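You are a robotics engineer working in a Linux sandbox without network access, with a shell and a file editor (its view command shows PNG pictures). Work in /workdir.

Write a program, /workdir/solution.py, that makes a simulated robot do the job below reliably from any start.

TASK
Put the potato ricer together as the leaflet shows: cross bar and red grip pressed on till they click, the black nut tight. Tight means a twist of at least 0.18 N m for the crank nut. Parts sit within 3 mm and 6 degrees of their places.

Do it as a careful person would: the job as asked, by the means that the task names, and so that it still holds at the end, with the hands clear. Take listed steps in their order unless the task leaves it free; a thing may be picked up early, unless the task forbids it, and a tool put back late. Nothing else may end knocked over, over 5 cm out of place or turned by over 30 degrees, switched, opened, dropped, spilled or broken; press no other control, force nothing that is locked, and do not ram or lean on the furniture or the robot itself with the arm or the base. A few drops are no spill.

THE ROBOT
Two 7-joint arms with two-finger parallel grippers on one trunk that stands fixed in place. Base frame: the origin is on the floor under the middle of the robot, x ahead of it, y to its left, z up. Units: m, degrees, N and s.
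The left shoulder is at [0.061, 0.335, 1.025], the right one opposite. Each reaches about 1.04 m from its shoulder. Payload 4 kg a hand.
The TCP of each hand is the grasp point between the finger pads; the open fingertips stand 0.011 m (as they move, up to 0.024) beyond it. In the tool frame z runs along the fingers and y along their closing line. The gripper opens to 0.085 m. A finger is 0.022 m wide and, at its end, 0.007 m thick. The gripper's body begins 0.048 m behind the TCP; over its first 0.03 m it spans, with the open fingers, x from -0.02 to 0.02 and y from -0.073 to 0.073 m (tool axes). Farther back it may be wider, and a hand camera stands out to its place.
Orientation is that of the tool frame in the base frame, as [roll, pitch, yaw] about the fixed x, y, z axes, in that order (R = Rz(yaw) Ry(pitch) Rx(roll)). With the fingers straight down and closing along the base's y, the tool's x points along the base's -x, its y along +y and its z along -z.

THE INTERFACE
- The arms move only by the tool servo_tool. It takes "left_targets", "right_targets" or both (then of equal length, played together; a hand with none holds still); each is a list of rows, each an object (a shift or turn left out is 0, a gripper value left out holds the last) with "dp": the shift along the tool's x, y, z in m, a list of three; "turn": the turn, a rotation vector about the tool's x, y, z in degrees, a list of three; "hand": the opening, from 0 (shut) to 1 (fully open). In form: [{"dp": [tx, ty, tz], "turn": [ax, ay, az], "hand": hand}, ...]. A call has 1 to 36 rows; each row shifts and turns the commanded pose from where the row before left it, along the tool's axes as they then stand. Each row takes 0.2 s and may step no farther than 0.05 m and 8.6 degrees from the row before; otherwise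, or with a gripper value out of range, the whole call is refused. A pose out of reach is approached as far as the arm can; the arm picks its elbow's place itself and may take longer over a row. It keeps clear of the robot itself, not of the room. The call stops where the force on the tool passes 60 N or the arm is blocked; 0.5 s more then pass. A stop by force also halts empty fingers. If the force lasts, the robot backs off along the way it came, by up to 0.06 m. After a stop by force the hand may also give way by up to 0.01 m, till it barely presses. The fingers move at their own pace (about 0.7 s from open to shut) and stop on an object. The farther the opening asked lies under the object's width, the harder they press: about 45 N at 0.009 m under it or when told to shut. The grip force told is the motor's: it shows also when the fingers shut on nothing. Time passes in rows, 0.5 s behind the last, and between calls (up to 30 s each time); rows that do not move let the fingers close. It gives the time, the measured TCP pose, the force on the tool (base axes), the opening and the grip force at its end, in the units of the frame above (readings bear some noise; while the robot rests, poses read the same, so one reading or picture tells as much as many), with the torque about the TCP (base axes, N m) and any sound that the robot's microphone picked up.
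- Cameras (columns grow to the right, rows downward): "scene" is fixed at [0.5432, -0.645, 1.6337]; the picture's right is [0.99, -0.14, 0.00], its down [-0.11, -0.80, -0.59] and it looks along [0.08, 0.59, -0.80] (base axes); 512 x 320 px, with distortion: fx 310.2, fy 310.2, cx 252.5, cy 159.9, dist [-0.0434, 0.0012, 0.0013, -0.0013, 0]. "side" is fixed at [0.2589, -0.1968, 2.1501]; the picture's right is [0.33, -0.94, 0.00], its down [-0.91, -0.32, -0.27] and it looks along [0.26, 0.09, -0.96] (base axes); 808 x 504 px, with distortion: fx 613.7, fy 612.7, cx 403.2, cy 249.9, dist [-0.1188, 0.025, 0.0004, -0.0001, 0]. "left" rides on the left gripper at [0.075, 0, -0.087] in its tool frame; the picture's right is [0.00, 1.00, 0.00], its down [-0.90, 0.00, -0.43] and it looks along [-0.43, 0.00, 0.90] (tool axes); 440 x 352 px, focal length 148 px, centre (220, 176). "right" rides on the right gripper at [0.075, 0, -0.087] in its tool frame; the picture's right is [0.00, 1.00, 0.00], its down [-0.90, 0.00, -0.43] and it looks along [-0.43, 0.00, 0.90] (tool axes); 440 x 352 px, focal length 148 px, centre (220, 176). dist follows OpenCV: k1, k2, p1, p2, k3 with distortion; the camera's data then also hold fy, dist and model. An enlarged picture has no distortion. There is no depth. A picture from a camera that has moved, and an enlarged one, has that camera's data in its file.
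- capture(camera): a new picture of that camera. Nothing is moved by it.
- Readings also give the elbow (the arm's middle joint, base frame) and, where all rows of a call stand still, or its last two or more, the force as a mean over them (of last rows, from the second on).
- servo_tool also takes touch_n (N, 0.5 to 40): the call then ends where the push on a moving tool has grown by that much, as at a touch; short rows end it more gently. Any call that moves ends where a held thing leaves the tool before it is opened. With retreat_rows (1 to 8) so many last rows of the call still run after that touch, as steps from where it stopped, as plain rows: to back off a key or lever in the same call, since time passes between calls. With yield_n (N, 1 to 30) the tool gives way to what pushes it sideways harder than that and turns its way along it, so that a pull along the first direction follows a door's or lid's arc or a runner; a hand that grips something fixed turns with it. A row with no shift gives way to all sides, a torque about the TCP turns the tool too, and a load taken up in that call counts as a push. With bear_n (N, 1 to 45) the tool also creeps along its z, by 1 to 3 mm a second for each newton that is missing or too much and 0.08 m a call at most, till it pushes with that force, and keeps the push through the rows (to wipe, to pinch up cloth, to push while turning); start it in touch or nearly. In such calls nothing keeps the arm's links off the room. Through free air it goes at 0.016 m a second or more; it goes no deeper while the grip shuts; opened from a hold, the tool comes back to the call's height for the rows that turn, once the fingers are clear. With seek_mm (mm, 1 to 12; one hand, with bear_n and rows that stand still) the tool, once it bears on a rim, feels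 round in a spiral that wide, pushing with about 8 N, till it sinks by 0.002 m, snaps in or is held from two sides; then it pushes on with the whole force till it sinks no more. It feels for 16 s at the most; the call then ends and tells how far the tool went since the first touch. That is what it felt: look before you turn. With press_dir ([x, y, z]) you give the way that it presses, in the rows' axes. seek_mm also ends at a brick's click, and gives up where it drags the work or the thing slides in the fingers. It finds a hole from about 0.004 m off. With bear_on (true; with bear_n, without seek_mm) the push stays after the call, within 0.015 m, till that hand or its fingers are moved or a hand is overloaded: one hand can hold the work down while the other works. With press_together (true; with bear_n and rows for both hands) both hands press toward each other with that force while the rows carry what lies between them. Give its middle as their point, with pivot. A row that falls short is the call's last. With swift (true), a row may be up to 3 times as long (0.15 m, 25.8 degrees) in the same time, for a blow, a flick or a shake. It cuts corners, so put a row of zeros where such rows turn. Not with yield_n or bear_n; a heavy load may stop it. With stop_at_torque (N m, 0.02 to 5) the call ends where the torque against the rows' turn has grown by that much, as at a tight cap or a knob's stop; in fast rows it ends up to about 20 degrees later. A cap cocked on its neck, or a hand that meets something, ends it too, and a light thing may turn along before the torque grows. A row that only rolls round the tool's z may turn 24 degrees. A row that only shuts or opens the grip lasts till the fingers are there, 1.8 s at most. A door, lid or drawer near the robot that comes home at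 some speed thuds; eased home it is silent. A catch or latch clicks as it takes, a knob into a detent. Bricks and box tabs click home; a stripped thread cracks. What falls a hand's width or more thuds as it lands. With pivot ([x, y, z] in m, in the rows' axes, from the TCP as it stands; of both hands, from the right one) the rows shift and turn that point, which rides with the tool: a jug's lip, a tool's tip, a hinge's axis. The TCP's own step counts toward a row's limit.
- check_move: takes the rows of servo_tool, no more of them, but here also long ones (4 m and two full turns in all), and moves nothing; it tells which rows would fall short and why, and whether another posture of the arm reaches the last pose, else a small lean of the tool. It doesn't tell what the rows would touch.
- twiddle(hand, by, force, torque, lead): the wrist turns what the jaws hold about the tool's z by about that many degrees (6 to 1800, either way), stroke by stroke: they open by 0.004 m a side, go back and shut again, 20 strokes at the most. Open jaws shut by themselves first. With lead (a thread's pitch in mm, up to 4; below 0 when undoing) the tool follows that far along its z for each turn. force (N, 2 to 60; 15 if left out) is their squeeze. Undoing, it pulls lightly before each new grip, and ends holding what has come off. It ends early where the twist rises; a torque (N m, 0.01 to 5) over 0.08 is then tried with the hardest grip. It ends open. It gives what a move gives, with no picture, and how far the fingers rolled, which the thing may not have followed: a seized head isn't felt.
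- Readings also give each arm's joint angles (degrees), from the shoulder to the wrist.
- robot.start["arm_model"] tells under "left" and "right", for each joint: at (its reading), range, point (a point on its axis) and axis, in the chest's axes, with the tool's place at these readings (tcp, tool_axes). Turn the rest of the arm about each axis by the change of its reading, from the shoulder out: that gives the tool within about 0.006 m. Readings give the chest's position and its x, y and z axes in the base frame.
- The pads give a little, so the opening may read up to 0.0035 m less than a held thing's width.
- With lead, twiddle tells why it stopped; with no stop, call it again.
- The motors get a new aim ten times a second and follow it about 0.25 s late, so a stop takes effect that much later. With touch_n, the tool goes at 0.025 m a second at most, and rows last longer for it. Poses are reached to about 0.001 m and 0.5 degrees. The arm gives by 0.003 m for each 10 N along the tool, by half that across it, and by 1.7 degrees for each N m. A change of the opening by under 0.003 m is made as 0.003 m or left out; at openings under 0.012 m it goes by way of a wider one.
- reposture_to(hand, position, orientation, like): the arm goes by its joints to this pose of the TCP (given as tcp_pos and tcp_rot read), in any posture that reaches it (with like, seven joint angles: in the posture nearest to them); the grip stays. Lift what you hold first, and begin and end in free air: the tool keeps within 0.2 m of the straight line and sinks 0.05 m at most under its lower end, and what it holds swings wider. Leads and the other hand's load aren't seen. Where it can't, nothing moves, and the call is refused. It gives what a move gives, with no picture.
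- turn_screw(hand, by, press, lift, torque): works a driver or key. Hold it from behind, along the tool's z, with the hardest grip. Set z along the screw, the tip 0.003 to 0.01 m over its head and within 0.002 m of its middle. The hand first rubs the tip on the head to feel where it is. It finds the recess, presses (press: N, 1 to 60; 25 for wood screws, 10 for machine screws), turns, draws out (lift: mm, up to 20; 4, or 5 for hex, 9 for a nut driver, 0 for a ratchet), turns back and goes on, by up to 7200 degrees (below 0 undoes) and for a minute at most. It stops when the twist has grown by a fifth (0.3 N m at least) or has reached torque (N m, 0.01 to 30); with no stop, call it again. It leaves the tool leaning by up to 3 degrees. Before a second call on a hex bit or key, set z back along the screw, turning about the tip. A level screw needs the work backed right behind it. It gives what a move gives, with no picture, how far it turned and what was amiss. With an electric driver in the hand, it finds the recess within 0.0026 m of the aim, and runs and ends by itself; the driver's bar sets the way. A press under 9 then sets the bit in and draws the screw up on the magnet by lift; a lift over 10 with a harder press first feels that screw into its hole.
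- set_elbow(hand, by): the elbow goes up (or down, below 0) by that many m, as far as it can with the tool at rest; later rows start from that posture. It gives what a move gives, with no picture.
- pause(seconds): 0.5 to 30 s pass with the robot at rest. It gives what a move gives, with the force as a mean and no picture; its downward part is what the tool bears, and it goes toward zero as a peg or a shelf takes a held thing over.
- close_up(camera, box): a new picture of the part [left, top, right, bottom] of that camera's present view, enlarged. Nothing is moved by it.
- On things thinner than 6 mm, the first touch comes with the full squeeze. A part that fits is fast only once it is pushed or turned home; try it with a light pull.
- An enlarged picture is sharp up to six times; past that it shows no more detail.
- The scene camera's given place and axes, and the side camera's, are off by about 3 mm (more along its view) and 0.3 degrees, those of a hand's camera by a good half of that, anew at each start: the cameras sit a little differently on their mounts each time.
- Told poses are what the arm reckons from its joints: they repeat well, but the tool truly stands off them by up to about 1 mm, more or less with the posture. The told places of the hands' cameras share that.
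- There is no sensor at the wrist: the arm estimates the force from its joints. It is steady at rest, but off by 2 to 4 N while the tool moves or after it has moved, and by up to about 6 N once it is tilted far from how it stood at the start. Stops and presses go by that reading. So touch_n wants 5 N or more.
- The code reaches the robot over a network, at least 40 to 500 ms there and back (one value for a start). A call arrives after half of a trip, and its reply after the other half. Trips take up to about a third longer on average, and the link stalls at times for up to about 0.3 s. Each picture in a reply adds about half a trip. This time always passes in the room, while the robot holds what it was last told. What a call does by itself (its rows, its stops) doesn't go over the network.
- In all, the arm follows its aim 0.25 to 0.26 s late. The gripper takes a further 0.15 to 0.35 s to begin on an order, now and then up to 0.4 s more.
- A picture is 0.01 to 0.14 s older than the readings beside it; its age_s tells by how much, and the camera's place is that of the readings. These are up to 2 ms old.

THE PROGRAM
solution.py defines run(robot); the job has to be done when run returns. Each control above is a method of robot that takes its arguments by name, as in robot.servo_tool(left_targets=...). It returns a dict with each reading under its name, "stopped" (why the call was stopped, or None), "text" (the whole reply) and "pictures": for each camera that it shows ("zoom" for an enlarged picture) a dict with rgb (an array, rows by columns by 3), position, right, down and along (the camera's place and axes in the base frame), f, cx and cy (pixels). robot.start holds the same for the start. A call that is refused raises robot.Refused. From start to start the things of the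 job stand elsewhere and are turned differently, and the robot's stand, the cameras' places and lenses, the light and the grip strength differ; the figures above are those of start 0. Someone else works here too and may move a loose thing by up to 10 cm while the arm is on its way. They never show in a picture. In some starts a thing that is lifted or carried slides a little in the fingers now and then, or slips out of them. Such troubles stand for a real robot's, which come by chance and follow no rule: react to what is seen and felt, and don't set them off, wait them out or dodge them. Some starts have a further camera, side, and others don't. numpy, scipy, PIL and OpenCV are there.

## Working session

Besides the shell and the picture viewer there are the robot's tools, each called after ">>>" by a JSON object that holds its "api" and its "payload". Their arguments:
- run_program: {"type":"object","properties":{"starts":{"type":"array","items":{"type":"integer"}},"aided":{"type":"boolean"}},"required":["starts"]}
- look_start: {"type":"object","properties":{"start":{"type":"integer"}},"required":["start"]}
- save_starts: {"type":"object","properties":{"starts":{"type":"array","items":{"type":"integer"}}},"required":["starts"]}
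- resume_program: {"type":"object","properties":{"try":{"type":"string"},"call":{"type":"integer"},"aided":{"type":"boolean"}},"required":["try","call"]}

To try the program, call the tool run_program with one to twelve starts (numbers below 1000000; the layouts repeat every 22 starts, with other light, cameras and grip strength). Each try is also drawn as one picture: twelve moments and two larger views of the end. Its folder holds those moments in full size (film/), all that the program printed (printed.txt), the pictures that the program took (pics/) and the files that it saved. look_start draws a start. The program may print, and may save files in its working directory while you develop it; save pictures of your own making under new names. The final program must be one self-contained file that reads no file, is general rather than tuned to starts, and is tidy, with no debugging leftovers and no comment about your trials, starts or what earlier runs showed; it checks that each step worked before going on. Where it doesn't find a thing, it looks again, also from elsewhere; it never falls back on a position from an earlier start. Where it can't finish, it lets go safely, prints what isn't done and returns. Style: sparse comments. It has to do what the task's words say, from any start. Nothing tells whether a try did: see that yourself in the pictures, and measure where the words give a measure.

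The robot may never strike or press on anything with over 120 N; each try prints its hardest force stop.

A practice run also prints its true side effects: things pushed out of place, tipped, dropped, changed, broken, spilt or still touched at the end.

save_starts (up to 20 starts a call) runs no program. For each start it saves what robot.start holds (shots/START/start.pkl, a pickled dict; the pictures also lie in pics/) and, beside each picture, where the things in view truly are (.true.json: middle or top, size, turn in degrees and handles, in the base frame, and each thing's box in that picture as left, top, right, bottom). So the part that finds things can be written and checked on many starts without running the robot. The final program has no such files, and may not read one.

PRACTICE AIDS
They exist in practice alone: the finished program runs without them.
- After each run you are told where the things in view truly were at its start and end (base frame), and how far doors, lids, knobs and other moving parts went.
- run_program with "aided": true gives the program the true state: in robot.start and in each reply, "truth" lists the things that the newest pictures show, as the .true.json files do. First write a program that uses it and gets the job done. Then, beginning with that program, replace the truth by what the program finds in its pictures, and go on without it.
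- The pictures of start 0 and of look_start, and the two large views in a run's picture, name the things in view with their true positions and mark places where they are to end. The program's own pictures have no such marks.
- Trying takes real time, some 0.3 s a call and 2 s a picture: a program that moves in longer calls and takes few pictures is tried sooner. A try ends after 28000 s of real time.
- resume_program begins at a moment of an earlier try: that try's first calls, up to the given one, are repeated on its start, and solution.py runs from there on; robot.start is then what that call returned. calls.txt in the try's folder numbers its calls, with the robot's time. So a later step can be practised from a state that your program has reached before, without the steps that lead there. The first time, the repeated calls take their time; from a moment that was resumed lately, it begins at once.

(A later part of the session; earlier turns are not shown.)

View /workdir/dev/m.png

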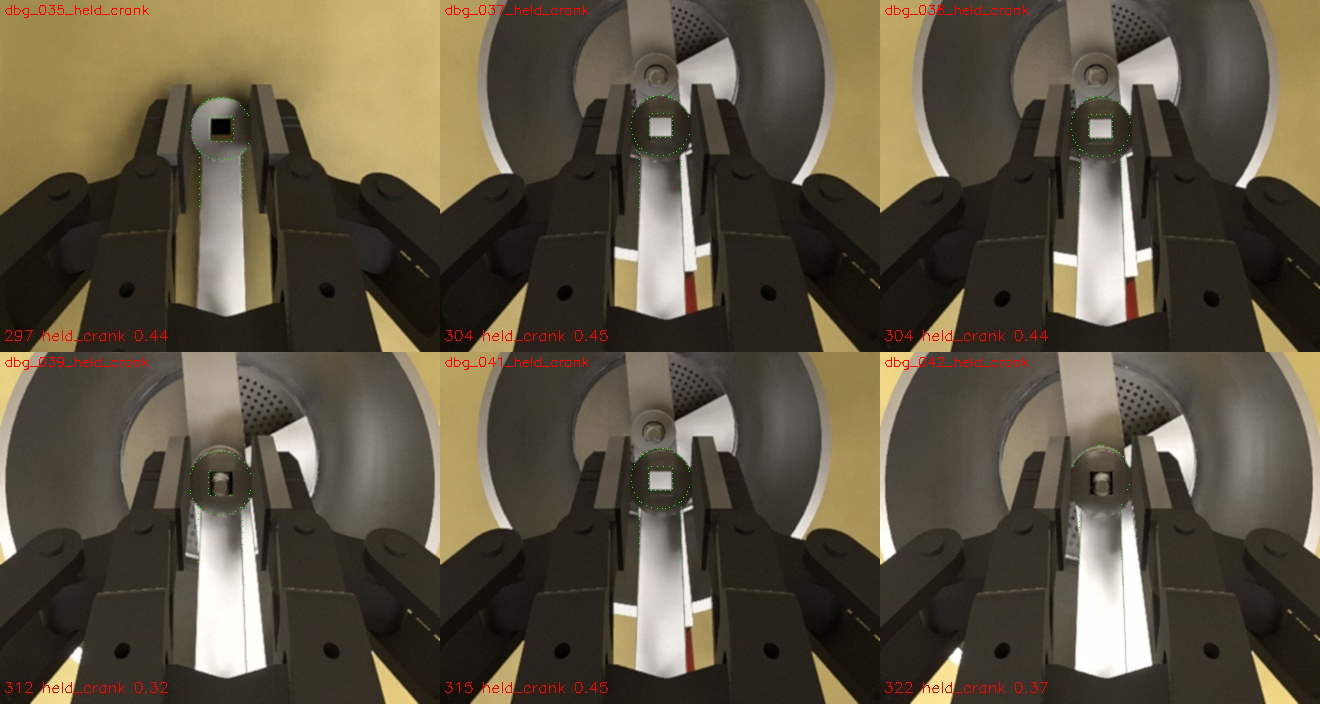

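```bash
cd /workdir; wc -l dev/src/*
```

```text
   103 dev/src/10_geom.py
   240 dev/src/20_models.py
   148 dev/src/30_fit.py
   167 dev/src/35_survey.py
   247 dev/src/40_hand.py
   262 dev/src/50_plan.py
   853 dev/src/60_job.py
  2020 total
```

```bash
cd /workdir; cat dev/src/60_job.py
```

```text
# ---------------------------------------------------------------- the job

LOOKOUTS = ((0.72, 0.36), (0.55, 0.10), (0.58, 0.56), (0.74, 0.14))
FEET = (30, 150, 270)
TIGHT = 0.26
RUN_DOWN = 2250
DRAW_UP = 180
PRESS = 0.008


class Job:
    def __init__(self, robot):
        self.rig = Rig(robot)
        self.hands = self.rig.hands
        self.places, self.fitted, self.leaflet, self.table_room = {}, [], None, None
        self.barred, self.doubted, self.shown, self.last_hold = [], [], None, None
        self.clicks_before = self.wound = self.free_until = 0

    # ------------------------------------------------------------ looking

    def things(self, *without):
        held = [hand.held[0] for hand in self.hands if hand.held]
        found = [(MODELS[name], T) for name, T in self.places.items() if name not in (*without, *held)]
        return found + ([self.leaflet] if self.leaflet else [])

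    def rests(self, name):
        return RESTS[name] + AFTER_A_FALL.get(name, []) * (name in self.rig.fallen)

    def beside(self, hand):
        other = self.rig.other(hand)
        return [(hand_model(5 * round(other.gap * 200)), other.tool)] + other.blockers(other.tool)[1:]

    def wide_views(self, hand):
        width, height = hand.lens.size
        return [hand.picture([x * width, 0.057 * height, (x + 0.568) * width, 0.625 * height]) for x in (0.216, 0.216 * (1 + hand.side))]

    def begin(self):
        for hand in self.hands:
            if not hand.can([hand.home]):
                hand.aim[3] += 360 * hand.side
            if hand.gap < 0.084:
                hand.jaws(FULL_GAP)
        waiting = self.hands
        for forward in (0.19, 0.12, 0.23):
            self.rig.move_both([shifted(hand.home, (forward, 0, 0)) for hand in self.hands])
            waiting = [hand for hand in waiting if not hand.calibrate()]
            if not waiting:
                break
        self.rig.move_both([hand.home for hand in self.hands])
        for hand in self.hands:
            hand.restore_posture()

    def park(self, hand, *needed):
        """Takes a hand to its rest, or aside if the other one needs to get to poses near that."""
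        goal = hand.aside if any(hand.side * T[1, 3] > 0.14 for T in needed) else hand.home
        if hand.miss(goal)[0] > 0.01 or hand.miss(goal)[1] > 5:
            self.travel(hand, goal)
            if goal is hand.home and not hand.held:
                hand.restore_posture()

    def innermost_first(self):
        return sorted(self.hands, key=lambda hand: hand.side * hand.tool[1, 3])

    def survey(self, wanted):
        """Finds the bowl and the loose parts, from more and more places until the wanted one has shown."""
        views = []
        for hand in self.innermost_first():
            self.park(hand)
        for hand in self.hands:
            views += self.wide_views(hand)
        for lookout, hand in [(None, None), *itertools.product(LOOKOUTS, self.hands)]:
            if hand:
                self.travel(hand, pose((lookout[0], lookout[1] * hand.side, 1.08), tool_axes(0, 22)))
                views += self.wide_views(hand)
            seen = wanted in self.interpret(views) and (wanted == 'bowl' or self.confirm(wanted))
            if hand:
                self.park(hand)
            if seen:
                return
        raise Trouble(f'the {NAMES[wanted]} is nowhere to be seen')

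    def confirm(self, name):
        """Checks a find in an enlarged picture of the camera that sees it best."""
        points = apply(self.places[name], MODELS[name].skin[::20])

        def merit(hand):
            eye = apply(hand.tool, hand.mount)
            return (1.2 - hand.hidden(hand.tool, points, self.things(name)).mean()) / norm(points[0] - eye)

        fit = self.identify(max(self.hands, key=merit), name)
        if fit:
            self.places[name] = fit.T
        return bool(fit)

    def interpret(self, views):
        survey = Survey(views)
        bowl = survey.bowl()
        if bowl is None:
            return []
        known = self.places.get('bowl', bowl)
        self.bowl_is_at(at_axis(bowl, known) if norm(bowl[:3, 3] - known[:3, 3]) < 0.005 else bowl)
        found = ['bowl', *self.fitted]
        for name in found:
            survey.strike(MODELS[name], self.places[name])
        self.leaflet, self.table_room = survey.leaflet() or self.leaflet, survey.inside
        if self.leaflet:
            survey.strike(*self.leaflet)
        for name in RESTS:
            if name not in found and all(not hand.held or hand.held[0] != name for hand in self.hands):
                T = survey.part(name, self.rests(name), [p for n, p in self.doubted if n == name])
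                self.places.pop(name, None)
                if T is not None:
                    self.places[name] = T
                    survey.strike(MODELS[name], T)
                    found.append(name)
        return found

    def bowl_is_at(self, T):
        for name in self.fitted:
            self.places[name] = T @ inverse(self.places['bowl']) @ self.places[name]
        self.places['bowl'] = T

    def vantage(self, hand, tool, model, T, others, also=None):
        """A pose level with tool from which the camera sees a thing well and nearly from above, and also some points."""
        obstacles, middle = self.obstacles(hand), apply(T, model.middle)
        ahead, over, options = unit(yaw_of(tool)), at(middle - apply(tool, hand.mount), 0), []
        shifts = [over + x * ahead + y * np.cross(UP, ahead) for x in (-0.05, -0.025, 0, 0.025, 0.05) for y in (0, -0.035, 0.035)]
        for shift in shifts + [0 * over, 0.5 * over]:
            there = shifted(tool, shift)
            eye = apply(there, hand.mount)
            points = apply(T, model.outline(T, eye, 0.02 if model.radius > 0.04 else 0.008)[0])
            hidden = hand.hidden(there, points, others).mean() + (0 if also is None else 0.3 * hand.hidden(there, also, []).mean())
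            slant = norm((eye - middle)[:2]) / (eye - middle)[2]
            options.append((6 * hidden + 3 * slant ** 2 + 3 * norm(shift) + 0.3 * float(hand.strain(there)), there))
        for cost, there in sorted(options, key=lambda o: o[0]):
            if cost < np.inf and self.room(hand, obstacles, there) > 0.008:
                return there
        return tool

    def fit_loose(self, views, name, T, reach, turn):
        turns = [(UP, turn)] if PARTS[name].period or name == 'nut' or lies(T) else []
        model = LYING[name] if name in LYING and lies(T) else MODELS[name]
        return Fit(views, model, T, level(reach), turns, self.things(name))

    def identify(self, hand, name):
        """The fit of a loose part near its known place, however it lies; None if it isn't there."""
        model, T = MODELS[name], self.places[name]
        middle = apply(T, model.middle)
        view = hand.look(middle, model.radius + 0.025)
        survey = Survey([view])
        for thing in self.things(name):
            survey.strike(*thing)
        guesses = [T] + [found[0][1] for found in survey.candidates(name, self.rests(name)) if found]
        guesses += [turned(G, apply(G, model.middle), UP, 180) for G in guesses if name == 'crank' or lies(G)]
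        fits = [self.fit_loose([view], name, G, 0.008, 15) for G in guesses if name != 'spring' or G[:3, 2] @ T[:3, 2] > -0.1]
        wrong = self.wrong_way_up(hand, name, fits)
        rates = [fit.score + 0.5 * survey.match(name, fit.T)[0] - 0.03 * (fit is not fits[0]) - (fit in wrong) for fit in fits]
        fit = fits[int(np.argmax(rates))]
        if max(rates) > 0.47 and fit.score > 0.2:
            return fit
        self.doubted.append((name, middle))
        return None

    def wrong_way_up(self, hand, name, fits):
        """The fits that turn up another side than the one that shows; the outline doesn't tell that."""
        over, standing = [fit for fit in fits if upside_down(fit.T)], [fit for fit in fits if not lies(fit.T)]
        if name == 'nut':
            return [fit for fit in over if not shows_hole(fit.views[0], fit.T)]
        if not (name in TOPS and over and standing):
            return []
        T = max(standing, key=lambda fit: fit.score).T
        top = Fit([hand.look(apply(T, TOPS[name].middle), 0.025)], TOPS[name], T, level(0.002), others=self.things(name))
        return over if top.score > 0.26 else standing

    def inspect(self, hand, name, focus):
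        """The pose of a loose part from close by, most exact around the focus."""
        model, T, fit = MODELS[name], self.places[name], self.identify(hand, name)
        if not fit:
            raise Trouble(f'the {NAMES[name]} is not where it was')
        same = model.radius > 0.04 and apart(fit.T, T)[1] < 20
        focus = apply(fit.T @ inverse(T), focus) if same else apply(fit.T, model.middle)
        return self.fit_loose(fit.views + [hand.look(focus, 0.03)], name, fit.T, 0.002, 3).T

    def track_bowl(self, hand):
        """Looks at the bowl and tells how far it has moved."""
        T = self.places['bowl']
        view = hand.look(apply(T, (0, 0, 0.1)), 0.11)
        others = [(MODELS[name], self.places[name]) for name in self.fitted] + self.beside(hand)
        handle_shows = view.shows(apply(T, HANDLE_LINE), others).mean() > 0.4
        fit = Fit([view], MODELS['bowl'], T, level(0.012), [(UP, 5)] * bool(handle_shows), others, pivot=T[:3, 3])
        found = fit.T
        if fit.score < 0.3:
            found = Survey([hand.picture([0, 0, *hand.lens.size])]).bowl()
            if found is None:
                raise Trouble('the bowl is not where it was')
        self.bowl_is_at(found)
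        return norm(found[:3, 3] - T[:3, 3]), view

    def target(self, name):
        """The model and the name of what a part goes onto."""
        under = {'disc': 'bowl', 'paddle': 'disc', 'grip': 'crank'}.get(name, 'paddle')
        return {'bowl': RIM_MODEL, 'paddle': SHAFT_MODEL}.get(under, MODELS[under]), under

    def sight(self, hand, name, tool):
        """Takes the hand to where it sees the place of a part, and measures that place."""
        model, under = self.target(name)
        for _ in range(3):
            others = [(MODELS[n], self.places[n]) for n in self.fitted if n != under]
            before = self.places['bowl']
            seen = PIN_MODEL if name == 'grip' else model
            self.travel(hand, self.vantage(hand, tool, seen, self.places[under], others))
            moved, view = self.track_bowl(hand)
            if moved < 0.015:
                break
            tool = shifted(tool, self.places['bowl'][:3, 3] - before[:3, 3])
        others = [(MODELS[n], self.places[n]) for n in self.fitted if n != under]
        if name == 'crank':
            self.places[under] = Fit([view], MODELS[under], self.places[under], level(0.002), [(UP, 90)], others).T
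        if name == 'grip':
            self.find_crank(hand, view)
            T = self.places[under]
            fit = Fit([hand.look(apply(T, (CRANK_RADIUS, 0, 0.02)), 0.02), view], model, T, level(0.003), [(UP, 3)], others)
        elif name == 'paddle':
            T = at_axis(self.places[under], self.places['bowl'])
            fit = Fit([hand.look(apply(T, (0, 0, 0.015)), 0.02), view], model, T, level(0.004))
        elif name != 'disc':
            fit = self.shaft_from(hand, others)
        else:
            return
        if fit.score < 0.12:
            raise Trouble(f'the {NAMES[under]} is not in its place')
        self.places[under] = fit.T

    def shaft_from(self, hand, others):
        """The fit of the shaft's tip, which is told from its shadow by the topmost part around it."""
        top, T = self.fitted[-1], at_axis(self.places['paddle'], self.places['bowl'])
        view = hand.look(apply(T, (0, 0, 0.1)), 0.02)
        start = at_axis(self.places[top], T)
        around = Fit([view], MODELS[top], start, level(0.005), [(UP, 3)] * bool(PARTS[top].period), pivot=start[:3, 3])
        return Fit([view], SHAFT_MODEL, at_axis(T, around.T), level(0.0015), [(UP, 3)], others)

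    def crank_from(self, view):
        """The pose of the crank, which may have turned any way, and a score. Its tip tells it from the cross bar."""
        hub, others = self.places['crank'][:3, 3], [(MODELS['nut'], self.places['nut'])]
        tip, offset = (MODELS['grip'], pose((CRANK_RADIUS, 0, 0.004))) if 'grip' in self.fitted else (PIN_MODEL, np.eye(4))
        found = []
        for yaw in range(0, 360, 30):
            end = Fit([view], tip, upright(hub, yaw) @ offset, [(unit(yaw), 0.003), (UP, 0.003)], [(UP, 16)], others, hub, 0)
            whole = Fit([view], MODELS['crank'], upright(hub, yaw_of(end.T)), level(0.002), [(UP, 2)], others, hub)
            found.append((end.score * min(1, end.seen / 0.6) * (whole.score + 0.1), end, whole))
        _, end, whole = max(found, key=lambda f: f[0])
        return whole.T, end.score

    def find_crank(self, hand, view):
        T, score = self.crank_from(view)
        if score < 0.3:
            self.travel(hand, self.vantage(hand, hand.aimed(), RIM_MODEL, self.places['bowl'], []))
            T, score = max((T, score), self.crank_from(self.track_bowl(hand)[1]), key=lambda found: found[1])
        if score < 0.22:
            raise Trouble('the end of the crank is not to be seen')
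        self.crank_is_at(T)

    def held_pose(self, hand, G):
        """Where the held part shows in the tool frame, searched from G; how much better that fits; whether it shows at all."""
        model, sag, T = MODELS[hand.held[0]], PARTS[hand.held[0]].sag, hand.tool @ G
        pads = apply(hand.tool, (0, 0, 0.015))
        view = hand.look((apply(T, model.middle) + pads) / 2, min(model.radius + 0.008, 0.06))
        in_bowl = norm((pads - self.places['bowl'][:3, 3])[:2]) < 0.08
        view.blockers[-1:] = self.things(*['bowl'] * bool(in_bowl))
        x, y, z = hand.tool[:3, :3].T
        still = Fit([view], model, T, [(x, 0.0003), (y, 0.0003), (z, 0.0003)], [(y, 0.3)], pivot=pads)
        ahead, starts = np.cross(y, UP), [T]
        if sag:
            starts.append(Fit([view], model, shifted(T, -sag / 2 * UP), [(UP, 0.7 * sag), (ahead, 0.003)], [(UP, 8)], pivot=pads, stiffness=0).T)
        fits = [Fit([view], model, S, [(ahead, 0.003), (y, 0.0008), (UP, 0.008)], [(y, 12)], pivot=pads, stiffness=0.05) for S in starts]
        fit = max(fits, key=lambda f: f.score + 0.06 * (f is fits[0]))
        if fit.score > 0.2 and fit.seen > 0.25:
            return inverse(hand.tool) @ fit.T, fit.score - still.score, True
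        return G, 0, fit.score > 0.13 or fit.seen < 0.25

    # ------------------------------------------------------------ moving

    def obstacles(self, hand):
        return Obstacles(self.things() + self.beside(hand))

    def room(self, hand, obstacles, tool, gap=0.0):
        room = obstacles.room(tool, max(gap, hand.gap))
        if hand.held:
            name, T = hand.held[0], tool @ hand.held[1]
            slid = (obstacles.part_room(name, shifted(T, -sag * UP)) for sag in np.arange(0, PARTS[name].sag + 0.001, 0.02))
< truncated lines 292-554 >
...      _, hand, heading, tilt = min(((h.strain(shifted(on_top(a, t), clear * UP)) + (t / 12) ** 2 + sum(h.miss(on_top(a, t)) * np.array([10, 0.02])), h, a, t)
                                      for h in self.hands for a in headings for t in TILTS), key=lambda o: o[0])
        self.park(self.rig.other(hand))
        if hand.miss(on_top(heading, tilt))[0] > 0.1:
            self.sight(hand, name, hand.pulled_in(shifted(on_top(heading, tilt), (clear + 0.012) * UP)))
            self.places[name] = self.seat(name, yaw_of(self.places[name]))
        tool = on_top(heading, tilt)
        self.travel(hand, shifted(tool, clear * UP), gap)
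        hand.move(shifted(tool, 0.006 * UP), within=0.0007)
        free = hand.force
        hand.feel(-0.018 * UP)
        there = hand.tool[2, 3] > tool[2, 3] - 0.008
        for force in (22, 32, 40, 45):
            if there and not self.clicked():
                hand.bear(force, 6)
        with contextlib.suppress(Trouble):  # lifting off may be reported as the loss of a held thing
            if there and not self.clicked():
                hand.feel(-0.003 * hand.giving(), 9)
            hand.ease(free)
            hand.move(shifted(tool, 0.02 * UP), within=0.004)
        hand.move(shifted(tool, clear * UP), within=0.004)
        if not there and name == 'grip':
            self.fitted.remove(name)
        if not self.clicked():
            raise Trouble(f"the {NAMES[name]} {'does not click' if there else 'is not in its place'}")

    def advance(self, name):
        """Takes a loose part onto the assembly, or to a pose from which that is easier."""
        move, final = self.reach_for(name)
        self.take(name, move)
        if final:
            self.fit_on(move.hand, move.goal)
        elif move.goal[2, 3] > PASSING - 0.05:
            self.hand_over(move.hand, move.goal)
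        else:
            self.set_down(move.hand, move.goal)

    def put_on(self, name):
        if name == 'bar' and name in self.fitted and not self.clicked():
            self.fit_anew(name)
        for _ in range(5):
            if name not in self.fitted:
                self.advance(name)
        if name not in self.fitted:
            raise Trouble(f'the {NAMES[name]} cannot be brought into a handy pose')
        if name in CLICKING and not self.clicked():
            self.press_home(name)

    # ------------------------------------------------------------ the nut

    def on_nut(self, heading, tilt):
        return pinch(self.places['nut'][:3, 3], TIGHT_NUT + 0.0025, heading, tilt, PARTS['nut'].width)

    def post(self, direction):
        """The pose in which shut fingers stand in the way of the crank's pin."""
        return pinch(self.places['nut'][:3, 3] + 0.066 * unit(direction), PARTS['crank'].seat + 0.0105, direction + 180, 62, 0, corner=0.009)

    def sweep(self, hand, obstacles):
        """The tilt and the range of headings in which a hand turns the nut best, with a merit."""
        best = (-np.inf, 0, 0, 0)
        facing = bearing(self.places['nut'][:3, 3] - hand.shoulder)
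        for tilt in (0, 7, 14, 21, 28, 35):
            run = []
            for heading in facing + np.arange(-130, 131, 10):
                tool = self.on_nut(heading, tilt)
                fine = hand.strain(shifted(tool, 0.01 * UP)) < 3 and obstacles.room(tool, 0.045) > 0.012
                run = run + [heading] if fine else []
                if run:
                    best = max(best, (min(run[-1] - run[0], 200) - tilt, tilt, run[0], run[-1]))
        return best

    def around_nut(self, *extra):
        axis = self.places['nut'][:2, 3]
        return Obstacles(self.things('crank') + list(extra), lambda p: (norm(p[:, :2] - axis) > 0.05) & (p[:, 2] > 0.85))

    def posts(self, hand):
        """The directions in which the other hand can stop the crank while this one turns the nut, with a merit."""
        other, around, found = self.rig.other(hand), Obstacles(self.things('crank')), []
        for offset in (-15, 0, 15, 30, 45, 60):
            direction = bearing(other.shoulder - self.places['nut'][:3, 3]) - offset * other.side
            tool = self.post(direction)
            if other.strain(tool) < 3 and around.room(tool, 0) > 0.008:
                merit = self.sweep(hand, self.around_nut((hand_model(0), tool)))[0]
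                found.append((merit - 0.3 * abs(offset - 25), direction))
        return [post for post in found if post[0] > -np.inf]

    def over_nut(self, hand):
        """Measures the nut and the crank with a hand's own camera."""
        _, tilt, low, high = self.sweep(hand, self.around_nut(*self.beside(hand)))
        tool = hand.pulled_in(shifted(self.on_nut((low + high) / 2, tilt), 0.045 * UP))
        end = apply(self.places['crank'], ring(12, 20, x=72) / 1000)
        hand.jaws(0.045)
        self.travel(hand, self.vantage(hand, tool, MODELS['nut'], self.places['nut'], [], end))
        _, view = self.track_bowl(hand)
        T = self.places['nut']
        fit = Fit([hand.look(apply(T, (0, 0, 0.015)), 0.025)], MODELS['nut'], T, level(0.004), [(UP, 15)], stiffness=0.005)
        if fit.score < 0.2:
            raise Trouble('the nut is not on its stud')
        self.places['nut'] = fit.T
        self.crank_is_at(upright(at(fit.T[:3, 3], PARTS['crank'].seat), yaw_of(self.places['crank'])))
        self.find_crank(hand, view)

    def crank_is_at(self, T):
        if 'grip' in self.fitted:
            self.places['grip'] = T @ inverse(self.places['crank']) @ self.places['grip']
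        self.places['crank'] = T

    def down_to_nut(self, hand, heading, tilt):
        self.travel(hand, hand.pulled_in(shifted(self.on_nut(heading, tilt), 0.035 * UP)), 0.045)
        hand.move(shifted(self.on_nut(heading, tilt), 0.022 * UP), within=0.001)
        if hand.feel(-0.022 * UP, 10) and hand.miss(self.on_nut(heading, tilt))[0] > 0.004:
            raise Trouble('the fingers touched something above the nut')

    def swing(self, hand, heading, tilt, pace=8.0, press=0.0):
        """Turns the hand about the nut by at most pace degrees a row, aiming lower than the nut by press."""
        count = int(np.ceil(abs(heading - hand.aim[3]) / pace))
        poses = [self.on_nut(h, tilt) for h in np.linspace(hand.aim[3], heading, count + 1)]
        poses = [shifted(T, press * (T[:3, 2] - UP) / 2) for T in poses]
        hand.follow(poses, turn=pace + 0.5, **({'swift': True} if pace > 8 else {}))

    def swing_limit(self, hand, heading, tilt):
        """How far toward a heading the arm can turn about the nut in its present posture."""
        ends = np.linspace(heading, hand.aim[3], 2 + int(abs(heading - hand.aim[3]) / 12))
        return next((end for end in ends if hand.can([self.on_nut(h, tilt) for h in np.linspace(hand.aim[3], end, 5)])), hand.aim[3])

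    def grasp_nut(self, hand):
        hand.jaws(0)
        if not 0.024 < hand.gap < 0.033:
            hand.jaws(0.045)
            raise Trouble('the fingers missed the nut')

    def settle_over_nut(self, hand, things):
        """Lowers the open fingers around the nut and gives the tilt and the ends of the hand's sweep."""
        _, tilt, *ends = self.sweep(hand, self.around_nut(*things))
        self.down_to_nut(hand, np.mean(ends), tilt)
        return tilt, ends

    def stroke_ends(self, hand, tilt, ends):
        low, high = (self.swing_limit(hand, end, tilt) for end in ends)
        if high - low < 30:
            raise Trouble(f'the {hand.name} hand has no room to turn the nut')
        return low, high

    def wind_back(self, hand, heading, tilt):
        self.swing(hand, heading, tilt, 23)
        hand.move(self.on_nut(heading, tilt), within=0.001)

    def run_down(self, hand):
        """Turns the nut until it takes the crank along. Pressing brakes the paddle, so the crank gets clamped square on it."""
        self.over_nut(hand)
        tilt, ends = self.settle_over_nut(hand, self.beside(hand))
        low, high = self.stroke_ends(hand, tilt, ends)
        self.wound = min(self.wound, RUN_DOWN - 90)
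        while self.wound < RUN_DOWN:
            step = min(high - low, max(RUN_DOWN - self.wound, 30))
            self.wind_back(hand, high, tilt)
            self.grasp_nut(hand)
            self.swing(hand, high - step, tilt, 16 if tilt else 23, PRESS)
            self.swing(hand, hand.aim[3], tilt)
            hand.jaws(0.042)
            self.wound += step
        self.withdraw(hand, 'nut')
        self.places['nut'][2, 3] = TIGHT_NUT

    def tighten(self):
        """One hand turns the nut while the other stops the crank; the push on that hand measures the twist."""
        hand = max(self.hands, key=lambda h: max(self.posts(h), default=(-np.inf,)))
        stop = self.rig.other(hand)
        self.park(stop)
        self.run_down(hand)
        self.over_nut(hand)
        yaw = yaw_of(self.places['crank'])
        _, direction = max((post for post in self.posts(hand) if abs(wrap(yaw - post[1])) > 25), default=(0, None))
        if direction is None:
            raise Trouble('the hands cannot both get at the crank')
        post, back = self.post(direction), 0.05 * unit(direction) + 0.03 * UP
        tilt, ends = self.settle_over_nut(hand, [(hand_model(0), post)])
        self.travel(stop, shifted(post, back), 0)
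        stop.move(post, within=0.001)
        low, high = self.stroke_ends(hand, tilt, ends)
        self.wound = self.free_until = RUN_DOWN - (yaw - direction - 10) % 360
        self.crank_is_at(upright(self.places['crank'][:3, 3], direction + 10))
        twists = [0]
        while (min(twists) < TIGHT or self.wound < self.free_until + DRAW_UP) and self.wound < RUN_DOWN + 900:
            twists = self.stroke(hand, stop, tilt, low, high, unit(direction - 80), twists[-1])
        stop.move(shifted(post, back))
        self.withdraw(hand, 'nut')
        self.park(stop)
        if np.median(twists) < 0.2:
            raise Trouble('the nut does not get tight')

    def stroke(self, hand, stop, tilt, low, high, tangent, twist):
        """Turns the nut through the sweep, or until the twist is high, and gives the twists on the way.

        The nut may drag as it seats, so only a stroke that is hard from its start shows it tight.
        """
        self.wind_back(hand, high, tilt)
        free, twists, press = stop.force, [], PRESS * (twist < 0.2)
        self.grasp_nut(hand)
        while hand.aim[3] > low + 5 and max(twists, default=0) < TIGHT + 0.07:
            step = min(max(RUN_DOWN - self.wound, 30) if twist < 0.12 else 20, hand.aim[3] - low)
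            self.swing(hand, hand.aim[3] - step, tilt, 8 if step <= 30 else 16 if tilt else 23, press)
            self.wound, twist = self.wound + step, (stop.force - free) @ tangent * CRANK_RADIUS
            twists.append(twist)
            if twist < 0.12 and self.wound - step < max(self.free_until + 1, RUN_DOWN):
                self.free_until = self.wound
        if press:
            self.swing(hand, hand.aim[3], tilt)
        hand.jaws(0.042)
        return twists

    def turn_crank(self, yaws, within):
        """Turns the crank by its tight nut to the nearest of the yaws."""
        hand = max(self.hands, key=lambda h: self.sweep(h, self.around_nut())[0] - 100 * norm((h.tool - self.places['nut'])[:3, 3]))
        self.park(self.rig.other(hand))
        for _ in range(6):
            self.over_nut(hand)
            angle = min((wrap(yaw - yaw_of(self.places['crank'])) for yaw in yaws), key=abs)
            if abs(angle) < within:
                return
            _, tilt, low, high = self.sweep(hand, self.around_nut(*self.beside(hand)))
            angle = np.clip(angle, low - high, high - low)
            self.down_to_nut(hand, (low + high - angle) / 2, tilt)
            angle = self.swing_limit(hand, hand.aim[3] + angle, tilt) - hand.aim[3]
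            self.grasp_nut(hand)
            self.swing(hand, hand.aim[3] + angle, tilt)
            hand.jaws(0.042)
            self.crank_is_at(turned(self.places['crank'], self.places['crank'][:3, 3], UP, angle))
            self.withdraw(hand, 'nut')
        raise Trouble('the crank does not turn to its place')

    def crank_over_foot(self):
        """Pressing on the crank's pin tips the bowl unless the pin is above a foot."""
        yaws = [yaw_of(self.places['bowl']) + foot for foot in FEET]
        self.turn_crank([yaw for yaw in yaws if abs(wrap(yaw - 180)) < 125], 12)

    # ------------------------------------------------------------ the whole

    def make_safe(self):
        """Puts down what is held and takes the hands out of the way."""
        for hand in self.innermost_first():
            hand.sync()
            if hand.held:
                self.follow_slide(hand)
                self.put_down(hand)
            elif hand.gap < 0.035 and hand.miss(hand.home)[0] > 0.01:
                hand.jaws(hand.gap + 0.013)
            self.park(hand)

    @staticmethod
    def lower_and_leave(hand):
        if hand.held:
            hand.feel((TABLE - hand.tool[2, 3]) * UP, 6)
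            hand.held = None
        hand.jaws(hand.gap + 0.013)
        hand.move(hand.pulled_in(shifted(hand.aimed(), max(1.0 - hand.tool[2, 3], 0.01) * UP)), within=0.01)

    def steps(self):
        steps = []
        for name in PARTS:
            steps.append((f"{'press' if name in CLICKING else 'put'} on the {NAMES[name]}", name, functools.partial(self.put_on, name)))
            if name == 'nut':
                steps += [('tighten the nut', None, self.tighten), ('turn the crank over a foot', None, self.crank_over_foot)]
        return steps + [('turn the crank away from the handle', 'bowl', lambda: self.turn_crank([yaw_of(self.places['bowl'])], 2))]

    def attempt(self, name, action):
        self.barred, trouble = [], None
        for attempt in range(10):
            try:
                if trouble:
                    print(f'Trying again: {trouble}.')
                    self.make_safe()
                if trouble or name or any(hand.flipped() for hand in self.hands):
                    self.survey('bowl' if name in (None, *self.fitted) else name)
                return action()
            except SETBACKS as error:
                trouble = error
        raise trouble

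    def run(self):
        steps = self.steps()
        try:
            self.begin()
            while steps:
                self.attempt(*steps[0][1:])
                steps.pop(0)
            print('The potato ricer is put together.')
        except SETBACKS as trouble:
            print(f"Gave up, since {trouble}. Not done: {', '.join(step[0] for step in steps)}.")
        try:
            self.make_safe()
        except SETBACKS as trouble:
            print(f'The hands are not back at rest: {trouble}.')
            for hand in self.hands:
                with contextlib.suppress(Trouble):
                    self.lower_and_leave(hand)


def run(robot):
    Job(robot).run()
```

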